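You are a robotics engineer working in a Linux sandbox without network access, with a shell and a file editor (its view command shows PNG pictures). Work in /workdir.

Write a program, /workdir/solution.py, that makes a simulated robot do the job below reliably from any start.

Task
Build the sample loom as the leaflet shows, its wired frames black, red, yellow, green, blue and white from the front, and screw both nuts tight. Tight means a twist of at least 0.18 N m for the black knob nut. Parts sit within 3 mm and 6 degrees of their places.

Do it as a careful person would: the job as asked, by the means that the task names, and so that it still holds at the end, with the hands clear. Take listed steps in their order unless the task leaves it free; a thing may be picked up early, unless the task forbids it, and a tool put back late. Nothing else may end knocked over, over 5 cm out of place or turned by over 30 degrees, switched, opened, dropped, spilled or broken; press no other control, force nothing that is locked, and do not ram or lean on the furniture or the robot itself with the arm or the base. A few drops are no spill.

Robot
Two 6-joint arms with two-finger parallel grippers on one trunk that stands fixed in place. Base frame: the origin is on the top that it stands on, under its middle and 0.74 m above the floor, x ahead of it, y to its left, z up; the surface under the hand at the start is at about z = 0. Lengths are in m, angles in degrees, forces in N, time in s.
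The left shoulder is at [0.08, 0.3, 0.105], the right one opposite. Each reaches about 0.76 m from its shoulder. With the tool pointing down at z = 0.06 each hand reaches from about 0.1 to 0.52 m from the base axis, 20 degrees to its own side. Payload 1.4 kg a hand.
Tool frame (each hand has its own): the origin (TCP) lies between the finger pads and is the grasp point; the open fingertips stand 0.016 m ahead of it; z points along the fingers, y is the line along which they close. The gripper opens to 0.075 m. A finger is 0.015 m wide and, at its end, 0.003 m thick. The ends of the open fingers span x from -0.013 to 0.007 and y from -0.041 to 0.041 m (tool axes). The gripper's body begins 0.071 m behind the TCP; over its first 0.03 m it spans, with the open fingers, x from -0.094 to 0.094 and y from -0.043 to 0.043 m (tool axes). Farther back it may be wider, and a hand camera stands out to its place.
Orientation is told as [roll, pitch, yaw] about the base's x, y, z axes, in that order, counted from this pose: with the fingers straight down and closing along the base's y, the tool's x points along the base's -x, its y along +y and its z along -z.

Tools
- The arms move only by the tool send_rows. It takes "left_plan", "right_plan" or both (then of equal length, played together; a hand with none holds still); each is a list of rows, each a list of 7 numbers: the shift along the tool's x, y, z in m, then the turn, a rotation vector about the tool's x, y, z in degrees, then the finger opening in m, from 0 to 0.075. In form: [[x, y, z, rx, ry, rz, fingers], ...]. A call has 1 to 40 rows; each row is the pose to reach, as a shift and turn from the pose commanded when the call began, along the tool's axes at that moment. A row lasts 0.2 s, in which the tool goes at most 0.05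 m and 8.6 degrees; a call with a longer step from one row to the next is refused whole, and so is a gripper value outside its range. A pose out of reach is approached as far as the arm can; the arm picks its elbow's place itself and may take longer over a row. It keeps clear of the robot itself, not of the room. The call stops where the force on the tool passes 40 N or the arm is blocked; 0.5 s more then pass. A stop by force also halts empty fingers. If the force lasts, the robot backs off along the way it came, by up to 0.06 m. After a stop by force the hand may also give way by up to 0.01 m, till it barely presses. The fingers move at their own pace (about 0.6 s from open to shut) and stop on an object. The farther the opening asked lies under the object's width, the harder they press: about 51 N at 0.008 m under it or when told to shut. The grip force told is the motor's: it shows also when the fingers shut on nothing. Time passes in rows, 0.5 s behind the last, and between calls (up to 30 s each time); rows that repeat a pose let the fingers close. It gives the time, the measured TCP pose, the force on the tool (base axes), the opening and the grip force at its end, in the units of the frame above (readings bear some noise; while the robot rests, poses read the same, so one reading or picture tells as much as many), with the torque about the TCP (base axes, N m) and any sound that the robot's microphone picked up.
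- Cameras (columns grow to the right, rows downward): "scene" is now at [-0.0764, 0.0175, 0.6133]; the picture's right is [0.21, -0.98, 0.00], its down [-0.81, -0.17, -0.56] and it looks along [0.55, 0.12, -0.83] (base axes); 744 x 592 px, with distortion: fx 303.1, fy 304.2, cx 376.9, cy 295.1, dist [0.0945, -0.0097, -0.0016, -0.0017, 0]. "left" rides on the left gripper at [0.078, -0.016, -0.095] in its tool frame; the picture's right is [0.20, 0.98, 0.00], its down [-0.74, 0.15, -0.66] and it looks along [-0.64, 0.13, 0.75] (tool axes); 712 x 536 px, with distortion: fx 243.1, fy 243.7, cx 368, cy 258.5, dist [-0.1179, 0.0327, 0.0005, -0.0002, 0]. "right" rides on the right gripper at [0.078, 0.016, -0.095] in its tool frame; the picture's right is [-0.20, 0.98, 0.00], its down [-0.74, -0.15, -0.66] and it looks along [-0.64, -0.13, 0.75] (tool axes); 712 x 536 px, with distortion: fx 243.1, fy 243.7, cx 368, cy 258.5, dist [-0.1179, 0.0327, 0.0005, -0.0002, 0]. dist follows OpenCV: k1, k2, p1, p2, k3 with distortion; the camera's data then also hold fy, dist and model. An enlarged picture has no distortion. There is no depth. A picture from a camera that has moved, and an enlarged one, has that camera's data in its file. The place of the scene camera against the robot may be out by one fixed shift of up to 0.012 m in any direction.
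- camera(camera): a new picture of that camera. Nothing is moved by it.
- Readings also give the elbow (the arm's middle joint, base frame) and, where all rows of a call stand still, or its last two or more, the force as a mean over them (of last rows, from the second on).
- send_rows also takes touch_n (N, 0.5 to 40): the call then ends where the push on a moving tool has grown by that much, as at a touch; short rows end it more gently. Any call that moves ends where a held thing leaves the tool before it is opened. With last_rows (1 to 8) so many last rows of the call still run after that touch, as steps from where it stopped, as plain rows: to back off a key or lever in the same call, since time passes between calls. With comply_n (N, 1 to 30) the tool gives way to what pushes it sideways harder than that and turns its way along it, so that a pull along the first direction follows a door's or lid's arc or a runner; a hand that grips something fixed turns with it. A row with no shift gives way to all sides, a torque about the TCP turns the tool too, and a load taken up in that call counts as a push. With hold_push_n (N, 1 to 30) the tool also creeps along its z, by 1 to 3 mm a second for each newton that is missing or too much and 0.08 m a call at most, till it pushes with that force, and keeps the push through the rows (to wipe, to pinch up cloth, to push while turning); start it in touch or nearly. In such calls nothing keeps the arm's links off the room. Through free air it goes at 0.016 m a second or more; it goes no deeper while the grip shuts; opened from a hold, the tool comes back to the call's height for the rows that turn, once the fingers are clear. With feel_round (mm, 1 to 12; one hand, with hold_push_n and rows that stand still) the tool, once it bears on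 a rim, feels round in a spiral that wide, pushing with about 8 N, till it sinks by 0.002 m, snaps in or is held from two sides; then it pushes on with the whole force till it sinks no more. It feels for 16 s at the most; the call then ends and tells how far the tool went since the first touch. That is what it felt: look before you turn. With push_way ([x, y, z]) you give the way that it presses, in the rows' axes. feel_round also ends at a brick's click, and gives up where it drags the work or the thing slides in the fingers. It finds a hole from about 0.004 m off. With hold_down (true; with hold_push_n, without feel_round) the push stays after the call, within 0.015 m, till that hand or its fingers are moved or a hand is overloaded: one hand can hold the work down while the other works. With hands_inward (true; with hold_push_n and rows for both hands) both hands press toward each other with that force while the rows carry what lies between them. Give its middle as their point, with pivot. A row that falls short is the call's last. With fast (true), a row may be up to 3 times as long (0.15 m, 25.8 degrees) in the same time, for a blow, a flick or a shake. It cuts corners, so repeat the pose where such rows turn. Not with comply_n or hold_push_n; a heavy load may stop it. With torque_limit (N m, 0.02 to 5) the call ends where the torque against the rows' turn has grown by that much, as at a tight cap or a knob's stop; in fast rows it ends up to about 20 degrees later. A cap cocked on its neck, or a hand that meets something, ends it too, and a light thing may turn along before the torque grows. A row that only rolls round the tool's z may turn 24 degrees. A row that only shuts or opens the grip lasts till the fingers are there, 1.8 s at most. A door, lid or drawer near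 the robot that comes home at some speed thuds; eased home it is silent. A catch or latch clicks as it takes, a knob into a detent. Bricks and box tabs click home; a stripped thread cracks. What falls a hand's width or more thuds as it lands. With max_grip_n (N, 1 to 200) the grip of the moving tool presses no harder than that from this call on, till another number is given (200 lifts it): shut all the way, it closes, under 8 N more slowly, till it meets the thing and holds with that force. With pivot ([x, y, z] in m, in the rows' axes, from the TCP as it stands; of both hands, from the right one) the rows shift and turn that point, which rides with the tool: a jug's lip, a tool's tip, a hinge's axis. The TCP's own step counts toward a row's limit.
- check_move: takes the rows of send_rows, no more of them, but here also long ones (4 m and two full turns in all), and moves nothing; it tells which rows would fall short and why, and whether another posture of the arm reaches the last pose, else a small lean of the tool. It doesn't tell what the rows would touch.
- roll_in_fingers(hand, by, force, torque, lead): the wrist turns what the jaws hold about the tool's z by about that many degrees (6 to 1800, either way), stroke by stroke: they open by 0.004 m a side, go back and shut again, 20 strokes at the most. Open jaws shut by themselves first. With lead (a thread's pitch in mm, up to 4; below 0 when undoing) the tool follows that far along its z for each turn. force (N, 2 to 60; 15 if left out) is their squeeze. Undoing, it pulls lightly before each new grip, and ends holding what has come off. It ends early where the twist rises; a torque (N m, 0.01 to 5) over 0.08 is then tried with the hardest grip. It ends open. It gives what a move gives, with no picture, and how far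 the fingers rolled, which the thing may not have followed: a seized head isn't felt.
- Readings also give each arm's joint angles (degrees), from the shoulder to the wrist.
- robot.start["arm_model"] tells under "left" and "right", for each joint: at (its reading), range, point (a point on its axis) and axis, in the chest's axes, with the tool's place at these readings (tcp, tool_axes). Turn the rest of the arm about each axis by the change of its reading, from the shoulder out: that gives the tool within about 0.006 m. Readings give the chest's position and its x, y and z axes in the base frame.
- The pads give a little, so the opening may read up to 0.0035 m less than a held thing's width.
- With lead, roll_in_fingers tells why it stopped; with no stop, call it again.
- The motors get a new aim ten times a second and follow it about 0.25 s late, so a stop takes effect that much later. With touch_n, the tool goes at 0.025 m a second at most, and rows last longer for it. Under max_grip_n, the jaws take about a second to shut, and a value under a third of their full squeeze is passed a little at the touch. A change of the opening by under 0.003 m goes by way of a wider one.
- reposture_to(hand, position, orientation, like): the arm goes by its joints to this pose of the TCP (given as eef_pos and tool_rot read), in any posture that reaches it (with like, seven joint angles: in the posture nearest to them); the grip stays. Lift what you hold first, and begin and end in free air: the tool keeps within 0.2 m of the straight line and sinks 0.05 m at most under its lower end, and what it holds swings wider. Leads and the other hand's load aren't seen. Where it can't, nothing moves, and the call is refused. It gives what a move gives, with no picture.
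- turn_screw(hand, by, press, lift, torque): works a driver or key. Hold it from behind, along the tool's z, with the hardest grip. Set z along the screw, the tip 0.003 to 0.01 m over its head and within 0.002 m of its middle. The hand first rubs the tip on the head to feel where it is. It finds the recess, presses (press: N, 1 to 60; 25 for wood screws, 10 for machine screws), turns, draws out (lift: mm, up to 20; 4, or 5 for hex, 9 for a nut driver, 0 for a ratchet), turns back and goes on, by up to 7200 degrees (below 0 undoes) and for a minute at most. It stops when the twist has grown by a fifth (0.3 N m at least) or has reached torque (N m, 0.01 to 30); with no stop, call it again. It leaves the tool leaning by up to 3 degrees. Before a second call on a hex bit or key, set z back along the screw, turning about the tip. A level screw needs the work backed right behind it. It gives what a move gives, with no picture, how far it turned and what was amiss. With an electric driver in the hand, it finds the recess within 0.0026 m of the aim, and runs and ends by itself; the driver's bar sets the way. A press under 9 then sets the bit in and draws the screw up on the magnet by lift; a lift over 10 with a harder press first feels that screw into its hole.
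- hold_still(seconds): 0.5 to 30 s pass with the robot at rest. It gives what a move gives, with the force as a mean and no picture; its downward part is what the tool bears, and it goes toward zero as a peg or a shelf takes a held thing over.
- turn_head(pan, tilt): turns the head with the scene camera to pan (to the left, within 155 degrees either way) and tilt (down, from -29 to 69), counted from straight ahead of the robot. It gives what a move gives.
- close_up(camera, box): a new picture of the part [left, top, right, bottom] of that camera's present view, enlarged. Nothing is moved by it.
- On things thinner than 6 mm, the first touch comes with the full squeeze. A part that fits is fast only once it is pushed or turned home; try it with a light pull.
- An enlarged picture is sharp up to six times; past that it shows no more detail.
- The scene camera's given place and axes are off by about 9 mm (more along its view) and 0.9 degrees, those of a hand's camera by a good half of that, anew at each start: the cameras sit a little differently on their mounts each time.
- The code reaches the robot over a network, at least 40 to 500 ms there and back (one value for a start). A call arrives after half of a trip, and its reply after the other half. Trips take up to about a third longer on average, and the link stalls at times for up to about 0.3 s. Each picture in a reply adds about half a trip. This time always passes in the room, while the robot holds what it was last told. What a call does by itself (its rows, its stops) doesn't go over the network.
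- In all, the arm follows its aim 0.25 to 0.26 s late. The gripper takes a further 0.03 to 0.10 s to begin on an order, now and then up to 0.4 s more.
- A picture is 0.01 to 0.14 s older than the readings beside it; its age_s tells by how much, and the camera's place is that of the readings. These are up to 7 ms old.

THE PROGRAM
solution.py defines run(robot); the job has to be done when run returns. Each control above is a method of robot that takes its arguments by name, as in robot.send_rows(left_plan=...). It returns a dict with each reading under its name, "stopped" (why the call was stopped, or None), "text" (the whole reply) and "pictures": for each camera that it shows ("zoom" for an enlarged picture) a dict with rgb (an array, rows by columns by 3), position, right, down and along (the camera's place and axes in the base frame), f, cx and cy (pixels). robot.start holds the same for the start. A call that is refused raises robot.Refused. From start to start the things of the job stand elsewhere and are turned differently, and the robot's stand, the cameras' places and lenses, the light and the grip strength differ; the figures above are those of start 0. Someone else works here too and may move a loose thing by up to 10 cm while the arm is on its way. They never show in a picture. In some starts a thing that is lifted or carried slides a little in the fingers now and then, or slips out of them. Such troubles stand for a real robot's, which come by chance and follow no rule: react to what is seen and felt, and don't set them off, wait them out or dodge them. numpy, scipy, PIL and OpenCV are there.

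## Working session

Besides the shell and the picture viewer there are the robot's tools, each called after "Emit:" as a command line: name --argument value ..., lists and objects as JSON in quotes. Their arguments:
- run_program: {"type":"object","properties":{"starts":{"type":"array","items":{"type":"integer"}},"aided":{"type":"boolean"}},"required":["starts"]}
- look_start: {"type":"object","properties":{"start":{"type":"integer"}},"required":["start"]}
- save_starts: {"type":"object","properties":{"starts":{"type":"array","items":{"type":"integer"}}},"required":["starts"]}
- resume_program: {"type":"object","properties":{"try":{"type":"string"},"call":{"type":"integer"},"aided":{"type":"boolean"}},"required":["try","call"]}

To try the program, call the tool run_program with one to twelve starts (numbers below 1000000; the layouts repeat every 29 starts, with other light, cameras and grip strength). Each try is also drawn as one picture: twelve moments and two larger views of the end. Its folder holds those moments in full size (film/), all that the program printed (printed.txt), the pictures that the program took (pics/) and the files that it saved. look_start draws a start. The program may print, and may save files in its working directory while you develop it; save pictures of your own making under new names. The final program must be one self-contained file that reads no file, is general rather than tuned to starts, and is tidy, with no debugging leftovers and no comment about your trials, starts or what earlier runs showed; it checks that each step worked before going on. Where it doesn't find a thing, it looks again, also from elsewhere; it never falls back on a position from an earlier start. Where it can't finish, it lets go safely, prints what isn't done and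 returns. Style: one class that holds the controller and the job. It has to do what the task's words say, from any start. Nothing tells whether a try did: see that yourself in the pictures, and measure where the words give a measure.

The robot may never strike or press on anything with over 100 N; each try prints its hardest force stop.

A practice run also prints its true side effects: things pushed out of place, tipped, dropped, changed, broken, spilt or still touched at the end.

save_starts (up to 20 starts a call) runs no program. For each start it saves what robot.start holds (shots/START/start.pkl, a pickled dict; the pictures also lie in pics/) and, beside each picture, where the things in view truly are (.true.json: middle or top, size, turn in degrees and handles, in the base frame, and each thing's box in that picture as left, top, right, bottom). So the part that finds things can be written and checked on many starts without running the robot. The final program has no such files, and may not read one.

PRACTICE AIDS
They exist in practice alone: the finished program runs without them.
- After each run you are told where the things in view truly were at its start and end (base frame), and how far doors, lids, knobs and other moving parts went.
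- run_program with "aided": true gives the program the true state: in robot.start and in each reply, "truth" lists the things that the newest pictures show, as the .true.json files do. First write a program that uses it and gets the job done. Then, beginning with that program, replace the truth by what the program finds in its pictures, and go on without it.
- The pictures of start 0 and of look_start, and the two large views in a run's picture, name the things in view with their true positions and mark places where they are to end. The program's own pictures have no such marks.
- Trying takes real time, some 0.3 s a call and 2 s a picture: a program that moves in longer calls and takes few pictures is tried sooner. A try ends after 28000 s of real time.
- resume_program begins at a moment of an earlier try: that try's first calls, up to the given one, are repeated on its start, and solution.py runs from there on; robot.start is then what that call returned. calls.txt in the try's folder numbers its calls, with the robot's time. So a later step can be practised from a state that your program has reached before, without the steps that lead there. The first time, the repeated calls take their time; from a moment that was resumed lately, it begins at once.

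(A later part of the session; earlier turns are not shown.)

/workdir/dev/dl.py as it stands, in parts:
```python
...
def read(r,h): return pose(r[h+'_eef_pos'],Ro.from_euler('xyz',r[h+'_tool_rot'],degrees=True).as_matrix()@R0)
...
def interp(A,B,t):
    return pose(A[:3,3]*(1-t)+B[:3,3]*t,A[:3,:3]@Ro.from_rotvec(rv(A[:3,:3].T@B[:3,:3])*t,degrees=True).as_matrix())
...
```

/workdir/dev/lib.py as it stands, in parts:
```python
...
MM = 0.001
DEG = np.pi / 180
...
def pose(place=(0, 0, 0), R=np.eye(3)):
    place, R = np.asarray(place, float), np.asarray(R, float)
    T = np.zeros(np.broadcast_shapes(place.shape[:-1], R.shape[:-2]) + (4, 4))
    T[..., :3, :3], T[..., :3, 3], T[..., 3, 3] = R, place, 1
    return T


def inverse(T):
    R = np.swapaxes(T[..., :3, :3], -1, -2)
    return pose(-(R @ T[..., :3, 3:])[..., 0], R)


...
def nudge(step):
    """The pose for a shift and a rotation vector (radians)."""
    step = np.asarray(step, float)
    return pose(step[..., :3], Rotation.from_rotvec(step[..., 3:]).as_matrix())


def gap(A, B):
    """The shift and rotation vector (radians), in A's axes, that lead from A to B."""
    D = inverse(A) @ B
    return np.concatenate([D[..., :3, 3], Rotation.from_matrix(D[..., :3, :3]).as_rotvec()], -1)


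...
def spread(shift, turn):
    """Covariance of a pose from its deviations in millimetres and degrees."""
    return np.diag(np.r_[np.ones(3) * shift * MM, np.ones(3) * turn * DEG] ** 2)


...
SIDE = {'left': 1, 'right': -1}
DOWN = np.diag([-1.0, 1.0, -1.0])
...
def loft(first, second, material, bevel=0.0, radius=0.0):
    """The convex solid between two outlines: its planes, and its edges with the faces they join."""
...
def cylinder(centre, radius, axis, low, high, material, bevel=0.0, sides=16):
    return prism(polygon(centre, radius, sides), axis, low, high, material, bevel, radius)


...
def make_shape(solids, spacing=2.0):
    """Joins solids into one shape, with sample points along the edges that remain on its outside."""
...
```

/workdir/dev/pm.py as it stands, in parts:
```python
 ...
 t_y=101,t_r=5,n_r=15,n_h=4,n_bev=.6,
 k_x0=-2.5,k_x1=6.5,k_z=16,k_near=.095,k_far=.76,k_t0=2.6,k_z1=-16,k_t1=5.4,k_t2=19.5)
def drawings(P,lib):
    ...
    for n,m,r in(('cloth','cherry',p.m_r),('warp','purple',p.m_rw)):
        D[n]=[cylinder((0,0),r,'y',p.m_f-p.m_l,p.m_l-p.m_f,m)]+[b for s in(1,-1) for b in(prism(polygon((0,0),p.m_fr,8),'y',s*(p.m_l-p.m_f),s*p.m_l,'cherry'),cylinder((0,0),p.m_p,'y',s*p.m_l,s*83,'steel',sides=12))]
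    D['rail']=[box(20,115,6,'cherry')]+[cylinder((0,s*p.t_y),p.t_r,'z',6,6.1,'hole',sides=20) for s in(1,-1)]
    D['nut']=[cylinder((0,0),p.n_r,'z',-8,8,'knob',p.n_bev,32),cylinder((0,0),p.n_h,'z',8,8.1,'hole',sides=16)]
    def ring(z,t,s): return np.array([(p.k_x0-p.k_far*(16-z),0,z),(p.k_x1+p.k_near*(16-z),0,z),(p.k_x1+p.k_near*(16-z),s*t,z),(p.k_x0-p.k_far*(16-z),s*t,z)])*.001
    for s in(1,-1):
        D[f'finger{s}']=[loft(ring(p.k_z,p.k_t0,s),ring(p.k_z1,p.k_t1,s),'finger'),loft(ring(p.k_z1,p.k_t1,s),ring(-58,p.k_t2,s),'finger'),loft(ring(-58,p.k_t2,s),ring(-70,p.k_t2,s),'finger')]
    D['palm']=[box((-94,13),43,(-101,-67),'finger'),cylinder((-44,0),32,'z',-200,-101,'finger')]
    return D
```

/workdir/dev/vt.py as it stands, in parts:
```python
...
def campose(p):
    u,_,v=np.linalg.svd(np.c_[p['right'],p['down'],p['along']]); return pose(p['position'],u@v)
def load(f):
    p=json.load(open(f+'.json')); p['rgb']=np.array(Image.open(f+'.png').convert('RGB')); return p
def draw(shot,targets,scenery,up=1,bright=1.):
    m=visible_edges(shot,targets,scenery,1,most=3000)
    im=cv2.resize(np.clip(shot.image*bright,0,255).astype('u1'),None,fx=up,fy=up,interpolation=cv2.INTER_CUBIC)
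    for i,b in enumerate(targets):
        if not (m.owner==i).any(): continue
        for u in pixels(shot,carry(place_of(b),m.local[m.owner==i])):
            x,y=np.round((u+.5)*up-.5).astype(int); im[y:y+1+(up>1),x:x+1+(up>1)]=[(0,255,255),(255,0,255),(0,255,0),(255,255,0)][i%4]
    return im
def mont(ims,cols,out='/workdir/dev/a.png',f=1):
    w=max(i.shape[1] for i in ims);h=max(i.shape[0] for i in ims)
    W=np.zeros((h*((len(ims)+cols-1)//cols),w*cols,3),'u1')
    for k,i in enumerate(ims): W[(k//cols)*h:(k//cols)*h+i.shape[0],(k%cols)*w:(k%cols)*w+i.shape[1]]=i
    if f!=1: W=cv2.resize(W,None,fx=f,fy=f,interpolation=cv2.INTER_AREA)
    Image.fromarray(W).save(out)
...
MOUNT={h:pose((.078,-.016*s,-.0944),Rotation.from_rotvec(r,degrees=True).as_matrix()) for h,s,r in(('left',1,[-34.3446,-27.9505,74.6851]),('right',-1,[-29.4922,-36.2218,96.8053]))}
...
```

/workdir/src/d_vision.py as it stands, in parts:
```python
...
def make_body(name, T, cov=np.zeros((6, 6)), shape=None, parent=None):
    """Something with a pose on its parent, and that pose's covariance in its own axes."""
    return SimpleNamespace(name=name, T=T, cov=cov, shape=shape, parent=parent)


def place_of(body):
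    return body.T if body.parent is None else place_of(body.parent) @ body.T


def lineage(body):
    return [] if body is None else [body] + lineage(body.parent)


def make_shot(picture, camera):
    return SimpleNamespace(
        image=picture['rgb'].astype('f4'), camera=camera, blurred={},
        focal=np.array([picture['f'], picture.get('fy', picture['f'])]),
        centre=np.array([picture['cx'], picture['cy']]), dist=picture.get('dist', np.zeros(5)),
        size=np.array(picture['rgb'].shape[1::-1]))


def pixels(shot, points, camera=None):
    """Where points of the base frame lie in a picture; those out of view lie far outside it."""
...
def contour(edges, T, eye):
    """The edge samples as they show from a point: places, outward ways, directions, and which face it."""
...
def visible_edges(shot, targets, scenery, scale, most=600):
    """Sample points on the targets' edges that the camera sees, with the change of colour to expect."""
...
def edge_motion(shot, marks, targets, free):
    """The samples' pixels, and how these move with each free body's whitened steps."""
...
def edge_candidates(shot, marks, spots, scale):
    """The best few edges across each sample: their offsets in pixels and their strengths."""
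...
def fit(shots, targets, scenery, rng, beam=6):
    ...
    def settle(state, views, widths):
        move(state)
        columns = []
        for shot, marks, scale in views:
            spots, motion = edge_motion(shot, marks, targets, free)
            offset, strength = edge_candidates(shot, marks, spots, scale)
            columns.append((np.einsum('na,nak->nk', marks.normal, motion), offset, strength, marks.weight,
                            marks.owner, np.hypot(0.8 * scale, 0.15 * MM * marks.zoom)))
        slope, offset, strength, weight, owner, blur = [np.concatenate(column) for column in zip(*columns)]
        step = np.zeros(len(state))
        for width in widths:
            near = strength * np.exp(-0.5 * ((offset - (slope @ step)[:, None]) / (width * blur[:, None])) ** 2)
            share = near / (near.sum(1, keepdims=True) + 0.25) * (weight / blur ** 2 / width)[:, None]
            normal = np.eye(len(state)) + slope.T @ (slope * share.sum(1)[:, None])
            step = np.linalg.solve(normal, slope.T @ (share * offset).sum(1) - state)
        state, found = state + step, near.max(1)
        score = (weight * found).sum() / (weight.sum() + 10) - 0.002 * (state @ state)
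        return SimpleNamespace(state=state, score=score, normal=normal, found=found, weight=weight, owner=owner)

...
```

View /workdir/dev/a.png

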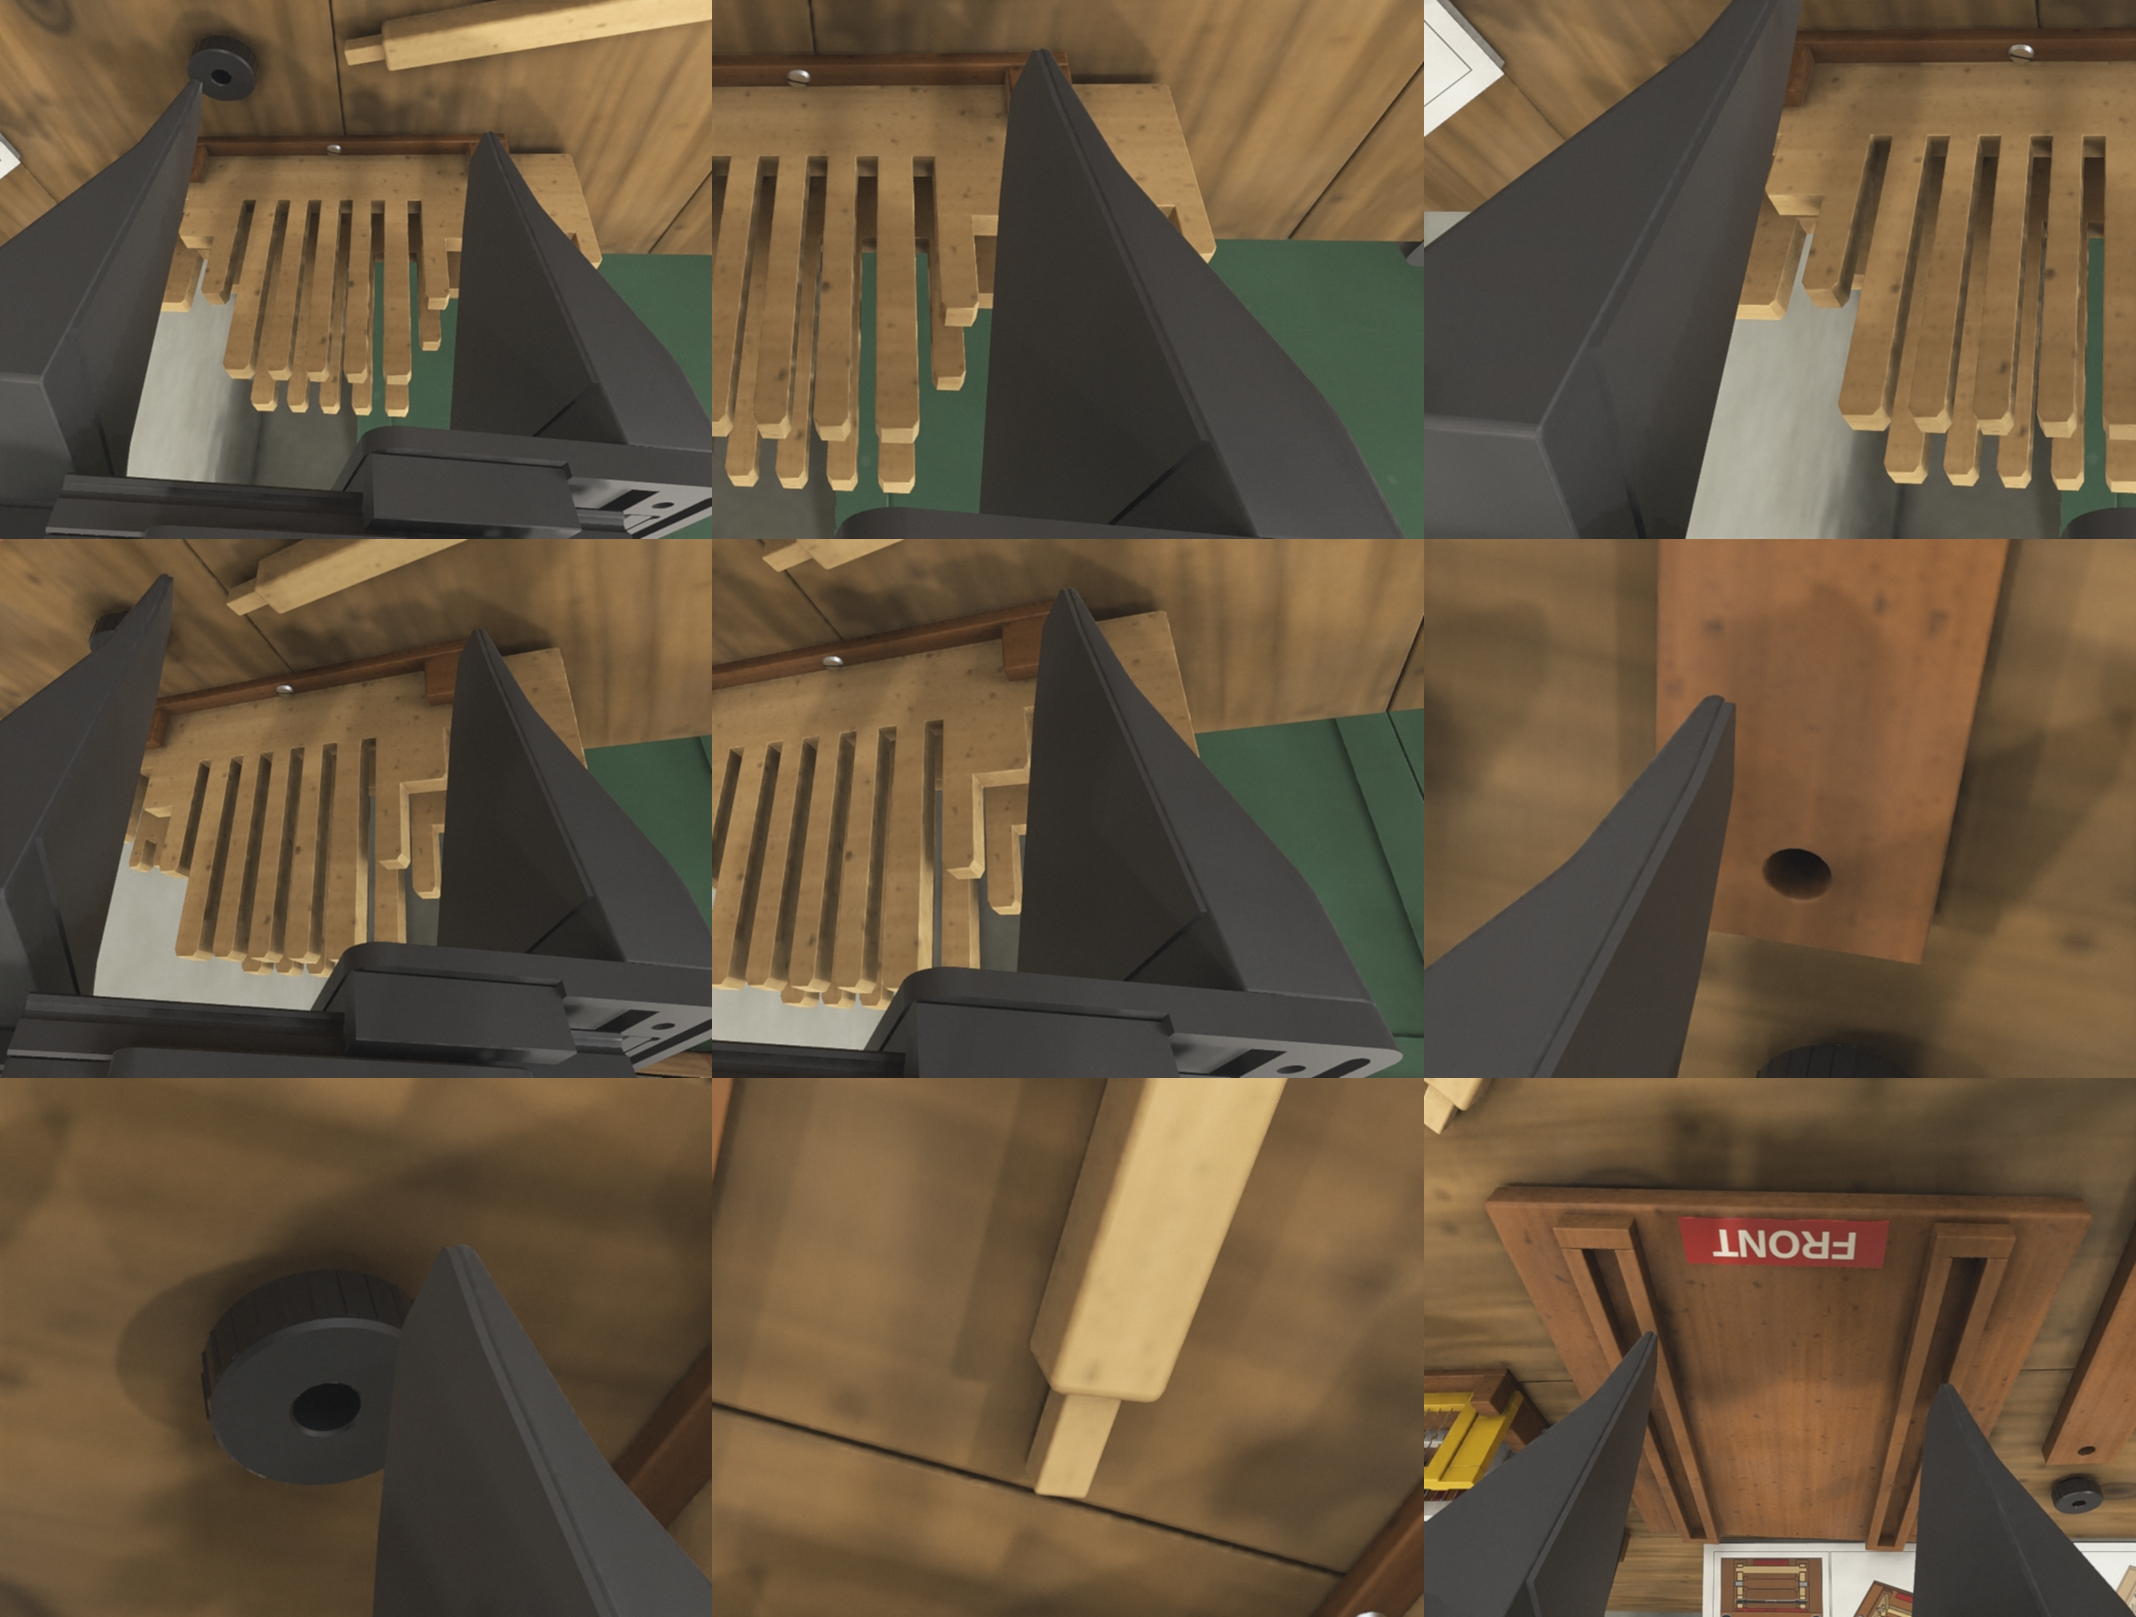

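View /workdir/dev/b.png

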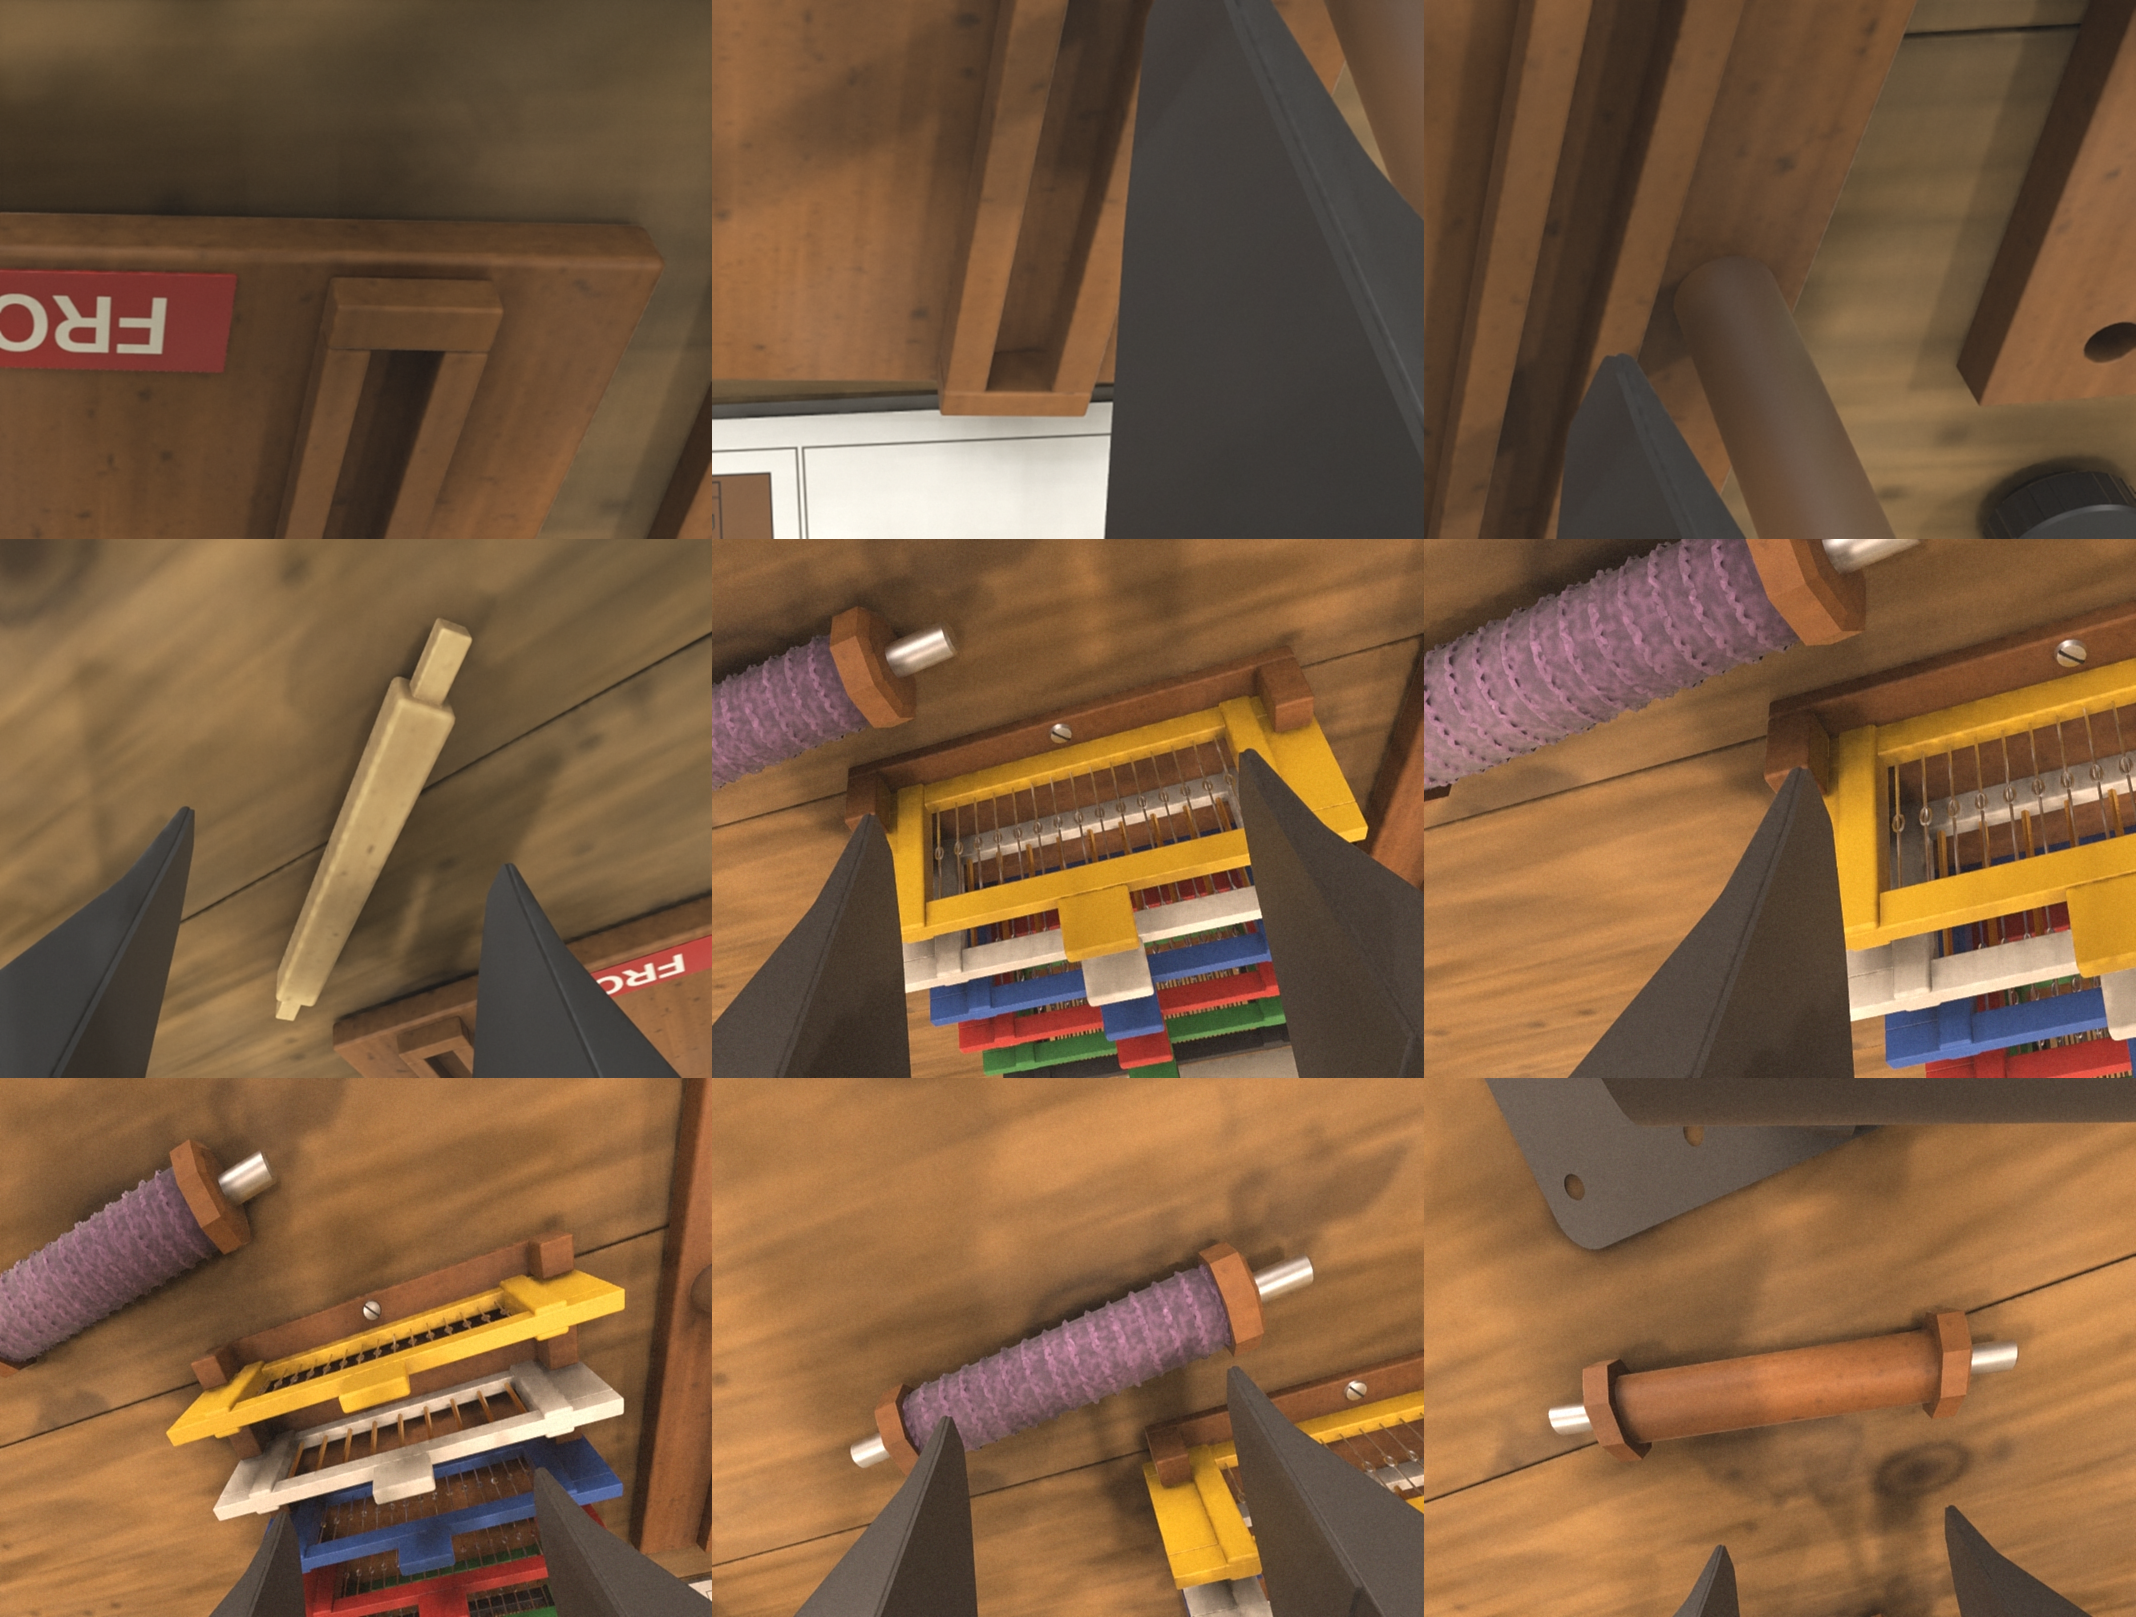

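```bash
cd /workdir && cat > dev/ba.py <<'EOF'
"""bundle adjustment of drawing dimensions"""
from vt import *
import scipy.sparse as sp, scipy.sparse.linalg as spl
def shapes(P,kinds=None): return {k:make_shape(v) for k,v in pm.drawings(P,lib).items() if kinds is None or k in kinds}
def adjust(P,names,views,iters=6,sig=1.5,verbose=True,scales=(2,2,1,1,1,1,1,1,1,1,1,1),P00=None):
    """views: (shot,targets,scenery); bodies carry .kind; T0 is the prior"""
    P00=P00 or dict(P)
    allb={id(b):b for s,t,sc in views for x in t+sc+[s.camera] for b in lineage(x)}
    free=[b for b in allb.values() if b.cov.any()]
    col={id(b):6*i for i,b in enumerate(free)}; n0=6*len(free); n=n0+len(names)
    for b in free:
        if not hasattr(b,'T0'): b.T0=b.T
    kinds={b.kind for b in allb.values() if b.shape is not None}
    for it in range(iters):
        S=shapes(P,kinds); base=pm.drawings(P,lib)
        for b in allb.values():
            if b.shape is not None: b.shape=S[b.kind]
        dS={}
        for k in names:
            D=pm.drawings({**P,k:P[k]+1e-3},lib)
            for kind in kinds:
                if any(np.abs(a.corners-c.corners).max()>1e-10 or abs(a.edges[0][4]-c.edges[0][4])>1e-10 for a,c in zip(D[kind],base[kind])):
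                    s2=make_shape(D[kind]); key=lambda e:e.number+e.share
                    k1,k2=key(S[kind].edges),key(s2.edges); j=np.clip(np.searchsorted(k2,k1-1e-9),0,len(k2)-1)
                    dS.setdefault(kind,[]).append((names.index(k),s2,j,np.abs(k2[j]-k1)<1e-8))
        rows=[];scale=scales[it]
        for shot,targets,scenery in views:
            m=visible_edges(shot,targets,scenery,scale,most=500)
            if len(m.owner)<5: continue
            mine=[b for b in {id(b):b for x in targets+[shot.camera] for b in lineage(x)}.values() if b.cov.any()]
            spots,mo=edge_motion(shot,m,targets,[(b,np.eye(6)) for b in mine])
            J=np.zeros((len(spots),n),'f4'); sl=np.einsum('na,nak->nk',m.normal,mo)
            for i,b in enumerate(mine): J[:,col[id(b)]:col[id(b)]+6]=sl[:,6*i:6*i+6]
            eye=place_of(shot.camera)[:3,3]
            for i,b in enumerate(targets):
                own=np.flatnonzero(m.owner==i)
                if not len(own): continue
                for c,s2,j,ok in dS.get(b.kind,[]):
                    pts=contour(s2.edges,place_of(b),eye)[0][j[m.sample[own]]]
                    d=((pixels(shot,pts)-spots[own])*m.normal[own]).sum(1)/1e-3*ok[m.sample[own]]
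                    J[own,n0+c]=np.where(np.abs(d)<200,d,0)
            off,st=edge_candidates(shot,m,spots,scale)
            rows.append((sp.csr_matrix(J),off,st,m.weight,np.hypot(.8*scale,.1*MM*m.zoom)))
        J=sp.vstack([r[0] for r in rows]).astype('f8');off,st,w,blur=[np.concatenate([r[i] for r in rows]) for i in(1,2,3,4)]
        L=block_diag(*[np.linalg.inv(b.cov+np.eye(6)*1e-14) for b in free],np.diag([1/(sig[k] if isinstance(sig,dict) else sig)**2 for k in names]).reshape(len(names),len(names)))
        x=np.r_[np.concatenate([gap(b.T0,b.T) for b in free]),[P[k]-P00[k] for k in names]]
        step=np.zeros(n)
        for width in np.geomspace(2.5,1.2,6):
            near=st*np.exp(-.5*((off-(J@step)[:,None])/(width*blur[:,None]))**2)
            sh=near/(near.sum(1,keepdims=True)+.25)*(w/blur**2/width)[:,None]
            N=L+(J.T@sp.diags(sh.sum(1))@J).toarray()
            step=np.linalg.solve(N,J.T@(sh*off).sum(1)-L@x)
        for b in free: b.T=b.T@nudge(step[col[id(b)]:col[id(b)]+6])
        for i,k in enumerate(names): P[k]=P[k]+step[n0+i]
        sd=np.sqrt(np.diag(np.linalg.inv(N)))[n0:]
        if verbose: print(it,len(w),'score',(near.max(1)*w).sum()/w.sum(),flush=True)
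    S=shapes(P,kinds)
    for b in allb.values():
        if b.shape is not None: b.shape=S[b.kind]
    print(', '.join(f'{k}={P[k]:.2f}({s:.2f})' for k,s in zip(names,sd)))
    return P
def body(name,kind,T,S,cov=np.zeros((6,6)),parent=None):
    b=make_body(name,T,cov,S[kind],parent); b.kind=kind; return b
EOF
cat > dev/f1.py <<'EOF'
from ba import *
P=dict(pm.P0);S=shapes(P);rng=np.random.default_rng(0)
ims=[]
for s in (0,1,2,3):
  for h in SIDE:
    p=load(f'/workdir/shots/{s}/pics/000_{h}')
    st=pickle.load(open(f'/workdir/shots/{s}/start.pkl','rb'))
    Tr=pose(st[h+'_eef_pos'],Rotation.from_euler('xyz',st[h+'_tool_rot'],degrees=True).as_matrix()@DOWN)
    print(s,h,(gap(MOUNT[h],inverse(Tr)@campose(p))*np.r_[[1000]*3,[1/DEG]*3]).round(1),p['f'],p['cx'],p['cy'])
    ims.append(cv2.resize(np.clip(p['rgb'][180:480,100:620]*1.8,0,255).astype('u1'),None,fx=2,fy=2,interpolation=cv2.INTER_CUBIC))
mont(ims[:6],2)
EOF
cd dev && python f1.py
```

```text
0 left [-1.4  1.1  0.9 -0.1 -0.  -0. ] 243.1 368.0 258.5
0 right [-1.3  0.5 -0.2 -0.1 -0.   0. ] 243.1 368.0 258.5
1 left [-1.5  0.3  0.3 -0.   0.   0. ] 243.1 368.0 258.5
1 right [-0.3 -0.2 -0.3 -0.1 -0.1 -0. ] 243.1 368.0 258.5
2 left [-0.7  1.3  0.8  0.  -0.1 -0. ] 243.1 368.0 258.5
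2 right [-1.1  0.7  0.4 -0.1 -0.1 -0. ] 243.1 368.0 258.5
3 left [ 1.1  1.   0.8 -0.  -0.   0. ] 243.1 368.0 258.5
3 right [ 0.   1.   0.4  0.  -0.   0.1] 243.1 368.0 258.5
```

View /workdir/dev/a.png

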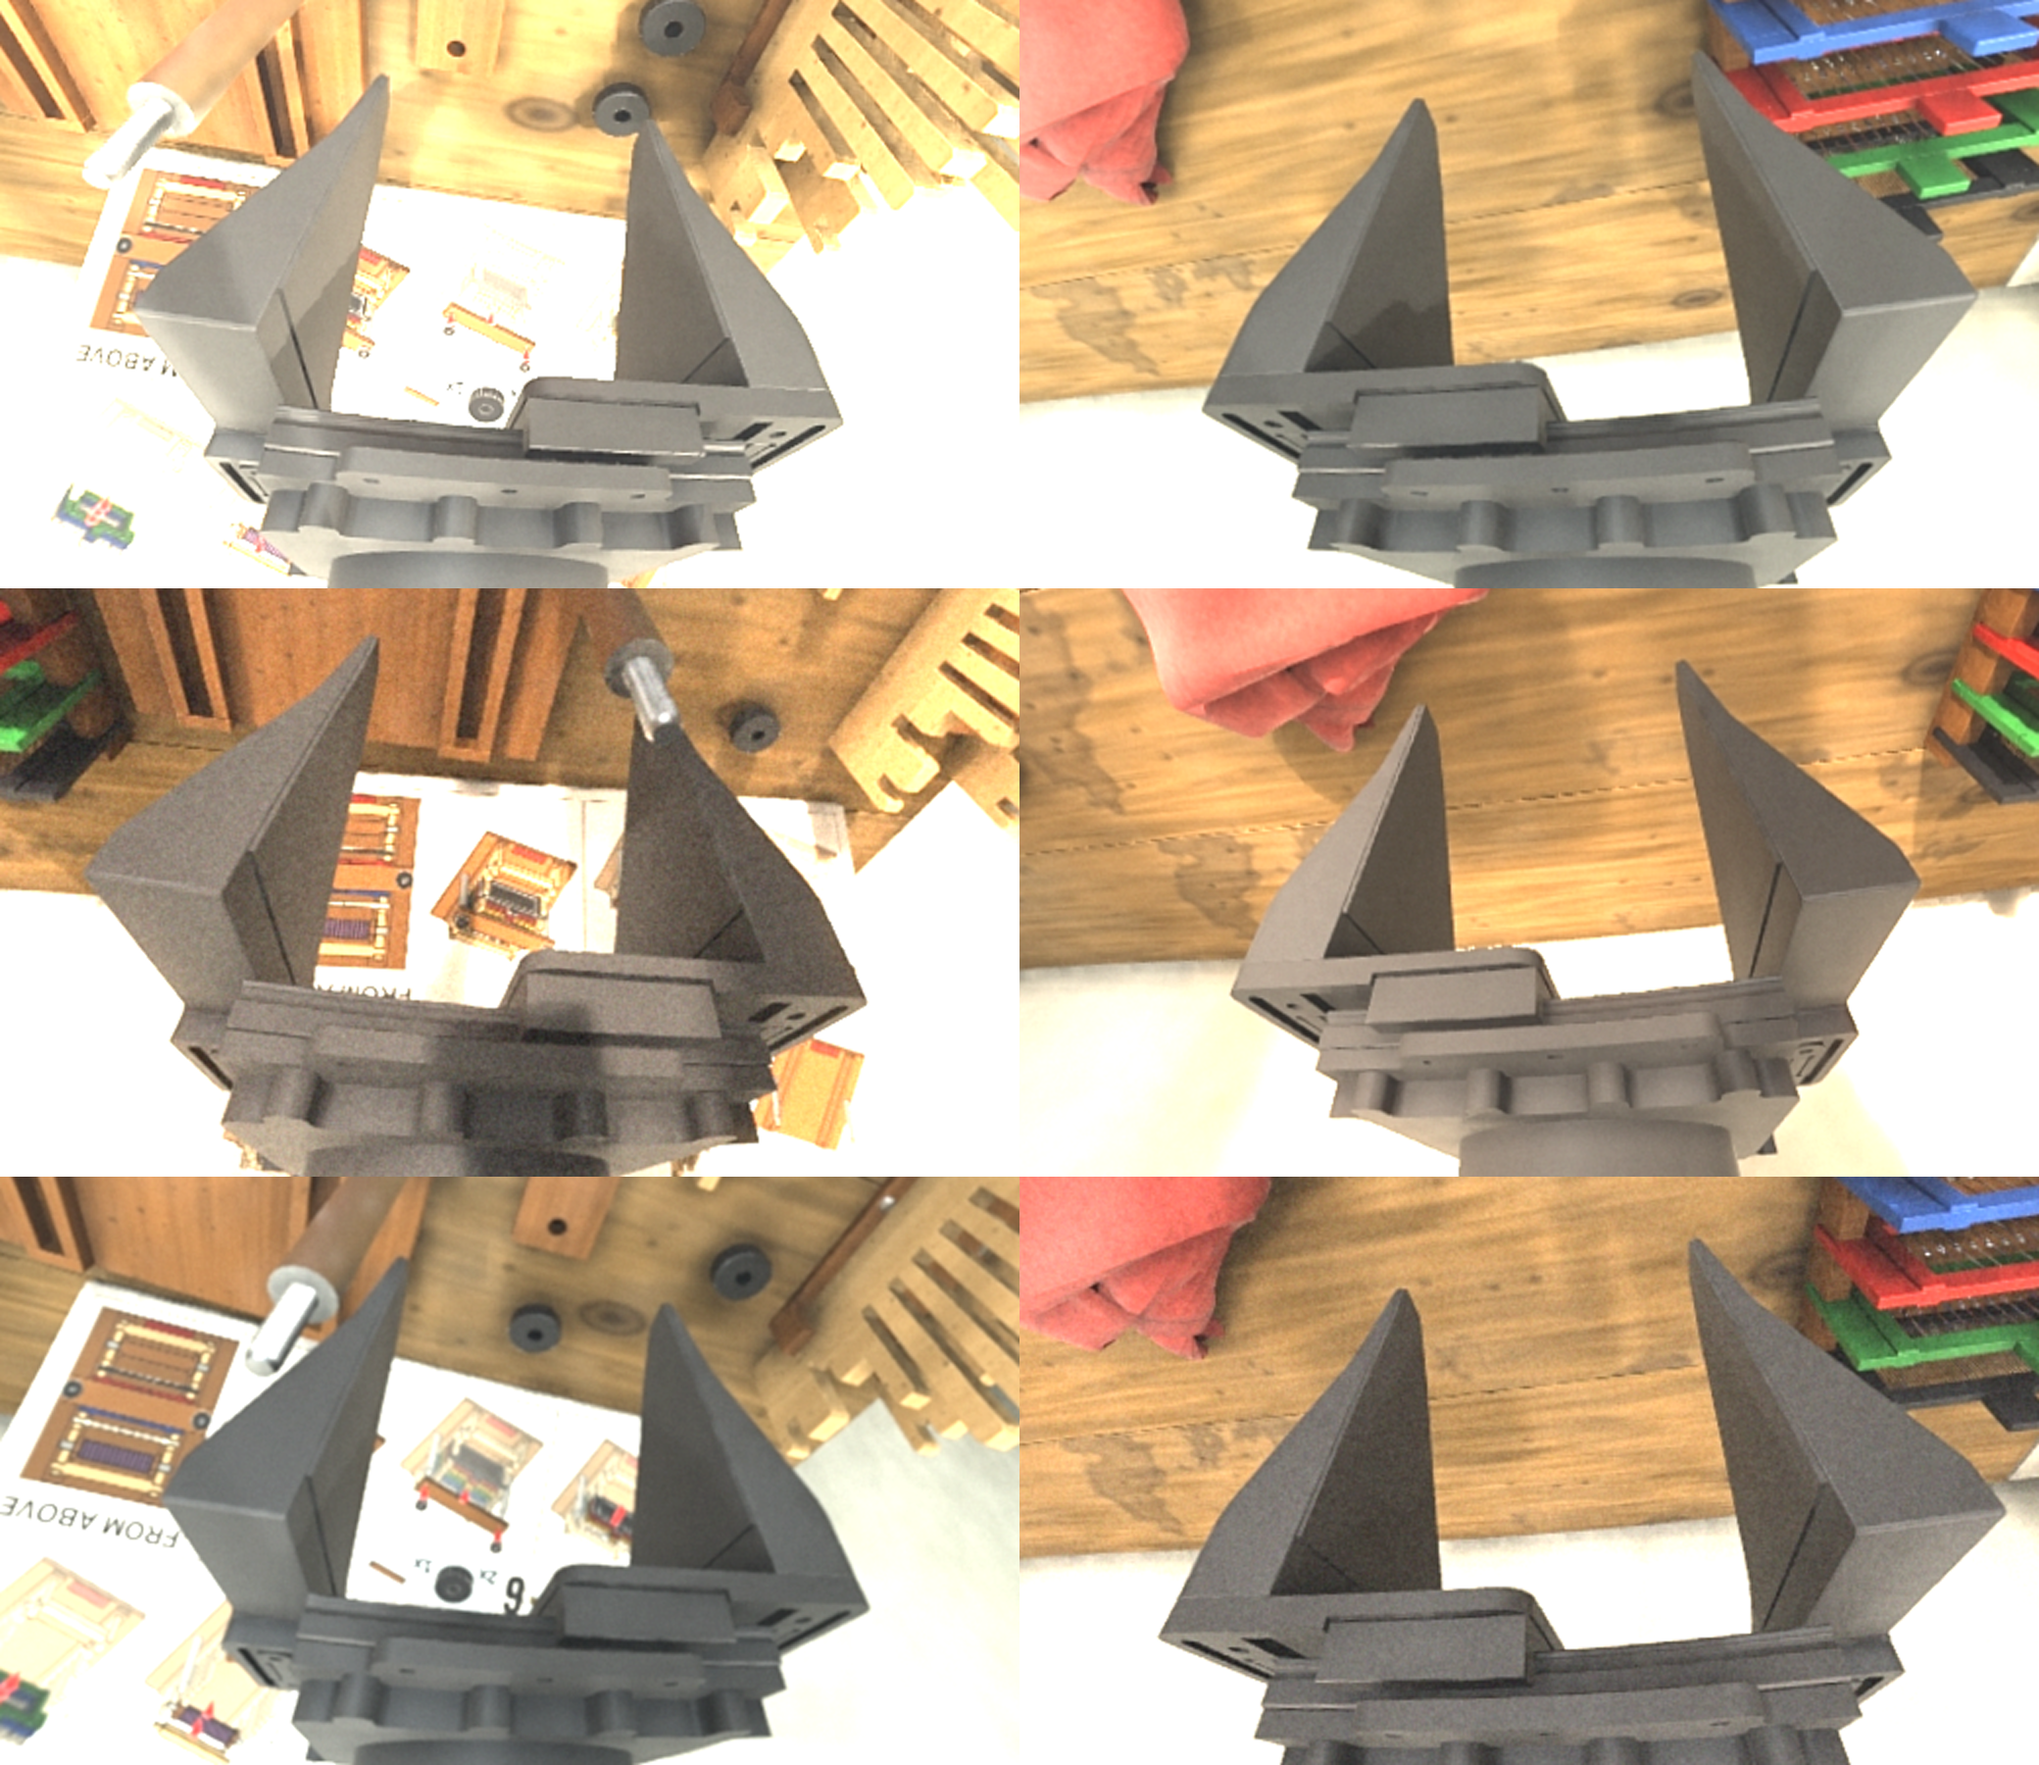

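```bash
cd /workdir/dev && python - <<'EOF'
s=open('pm.py').read()
s=s.replace("k_t0=2.6,k_z1=-16,k_t1=5.4,k_t2=19.5)","k_t0=2.6,k_z1=-16,k_t1=5.4,k_z2=-45,k_t2=15.5,k_z3=-54,k_t3=17,k_zf=6,k_xf=-11,k_bev=.5)")
a=s.index("    def ring(");b=s.index("    return D")
s=s[:a]+'''    def ring(z,s):
        t=np.interp(-z,[-p.k_z,-p.k_z1,-p.k_z2,-p.k_z3],[p.k_t0,p.k_t1,p.k_t2,p.k_t3])
        far=np.interp(-z,[-p.k_z,-p.k_zf,100],[p.k_x0,p.k_xf,p.k_xf-p.k_far*(100+p.k_zf)]); near=p.k_x1+p.k_near*(16-z)
        return np.array([(far,0,z),(near,0,z),(near,s*t,z),(far,s*t,z)])*.001
    zs=[p.k_z,p.k_zf,p.k_z1,p.k_z2,p.k_z3]
    for s in(1,-1):
        D[f'finger{s}']=[loft(ring(a,s),ring(b,s),'finger',p.k_bev) for a,b in zip(zs,zs[1:])]
        D[f'root{s}']=[loft(ring(p.k_z3,s),ring(-72,s),'finger')]
    D['palm']=[box((-94,13),43,(-101,-67),'finger'),cylinder((-44,0),32,'z',-200,-101,'finger')]
'''+s[b:]
open('pm.py','w').write(s)
EOF
cat > f2.py <<'EOF'
from ba import *
P=dict(pm.P0);S=shapes(P);rng=np.random.default_rng(0)
views=[]
def add(p,h,r,cam=None):
    Tr=pose(r[h+'_eef_pos'],Rotation.from_euler('xyz',r[h+'_tool_rot'],degrees=True).as_matrix()@DOWN)
    tool=make_body('tool',pose((0,0,1),DOWN))
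    if cam is None:
        cam=make_body('cam',inverse(Tr)@campose(p),spread(3.5,.4),parent=tool);cam.T0=cam.T;cam.h=h;c=cam
    else: tool=cam.parent;c=make_body('z',inverse(cam.T0)@inverse(Tr)@campose(p),parent=cam)
    w=r[h+'_grip_width']
    G=[body(f'f{s}',f'finger{s}',pose((0,s*w/2,0)),S,parent=tool) for s in(1,-1)]
    O=[body(f'r{s}',f'root{s}',pose((0,s*w/2,0)),S,parent=tool) for s in(1,-1)]+[body('palm','palm',np.eye(4),S,parent=tool)]
    views.append((make_shot(p,c),G,G+O)); return cam
cams={}
for s in range(29):
  st=pickle.load(open(f'/workdir/shots/{s}/start.pkl','rb'))
  for h in SIDE:
    cams[s,h]=add(load(f'/workdir/shots/{s}/pics/000_{h}'),h,st)
    r=fit([views[-1][0]],*views[-1][1:],rng)
log=pickle.load(open('/workdir/runs/006_start3/log.pkl','rb'))+pickle.load(open('/workdir/runs/007_start3/log.pkl','rb'))
for e in log:
    if e['kind']=='pic' and e['h']!='scene' and (e['box'] is not None or e['r'][e['h']+'_grip_width']<.01): add(e['pic'],e['h'],e['r'],cams[3,e['h']])
print(len(views))
names=[k for k in P if k.startswith('k_') and k not in('k_z','k_bev')]
sig={k:1.5 for k in names};sig.update(k_near=.03,k_far=.1,k_z1=5,k_z2=5,k_zf=5,k_z3=3)
P=adjust(P,names,views,iters=7,sig=sig,scales=(2,2,2,1,1,1,1))
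for h in SIDE:
    E=np.array([np.r_[(c.T[:3,3]-c.T0[:3,3])*1000,gap(c.T0,c.T)[3:]/DEG] for c in cams.values() if c.h==h]);print(h,E.mean(0),E.std(0),np.abs(E).max(0))
pickle.dump((P,{k:c.T for k,c in cams.items()}),open('fing.pkl','wb'))
mont([draw(*v,bright=1.5) for v in views[:3]+views[58:61]+views[-7:-1]],4)
EOF
time python f2.py
```

```text
86
0 12038 score 0.7074857022786892
1 12634 score 0.723156067519442
2 12591 score 0.7275186907348976
3 14859 score 0.663129651167275
4 15139 score 0.6639392956930947
5 14975 score 0.6647750907621162
6 14996 score 0.6662884777186884
k_x0=-4.48(0.44), k_x1=5.96(0.41), k_near=0.09(0.00), k_far=0.66(0.00), k_t0=3.39(0.04), k_z1=-14.27(0.21), k_t1=6.56(0.05), k_z2=-44.46(1.83), k_t2=16.41(0.58), k_z3=-58.73(0.14), k_t3=20.72(0.06), k_zf=3.48(0.68), k_xf=-16.18(0.61)
left [ 0.9427  1.5656 -1.8789  0.3042 -0.3779 -0.4122] [4.6818 3.5675 4.2021 0.3712 0.4035 0.2526] [ 8.6462  8.797  12.9553  1.1092  1.4864  1.0165]
right [ 0.5228 -2.1162 -1.6562  0.179   0.7549  0.4544] [5.3899 3.8471 5.3002 0.3238 0.351  0.2812] [12.1781  9.4121 13.1915  0.9155  1.3747  1.0656]
real	0m20.149s
user	0m18.827s
sys	0m1.932s
```

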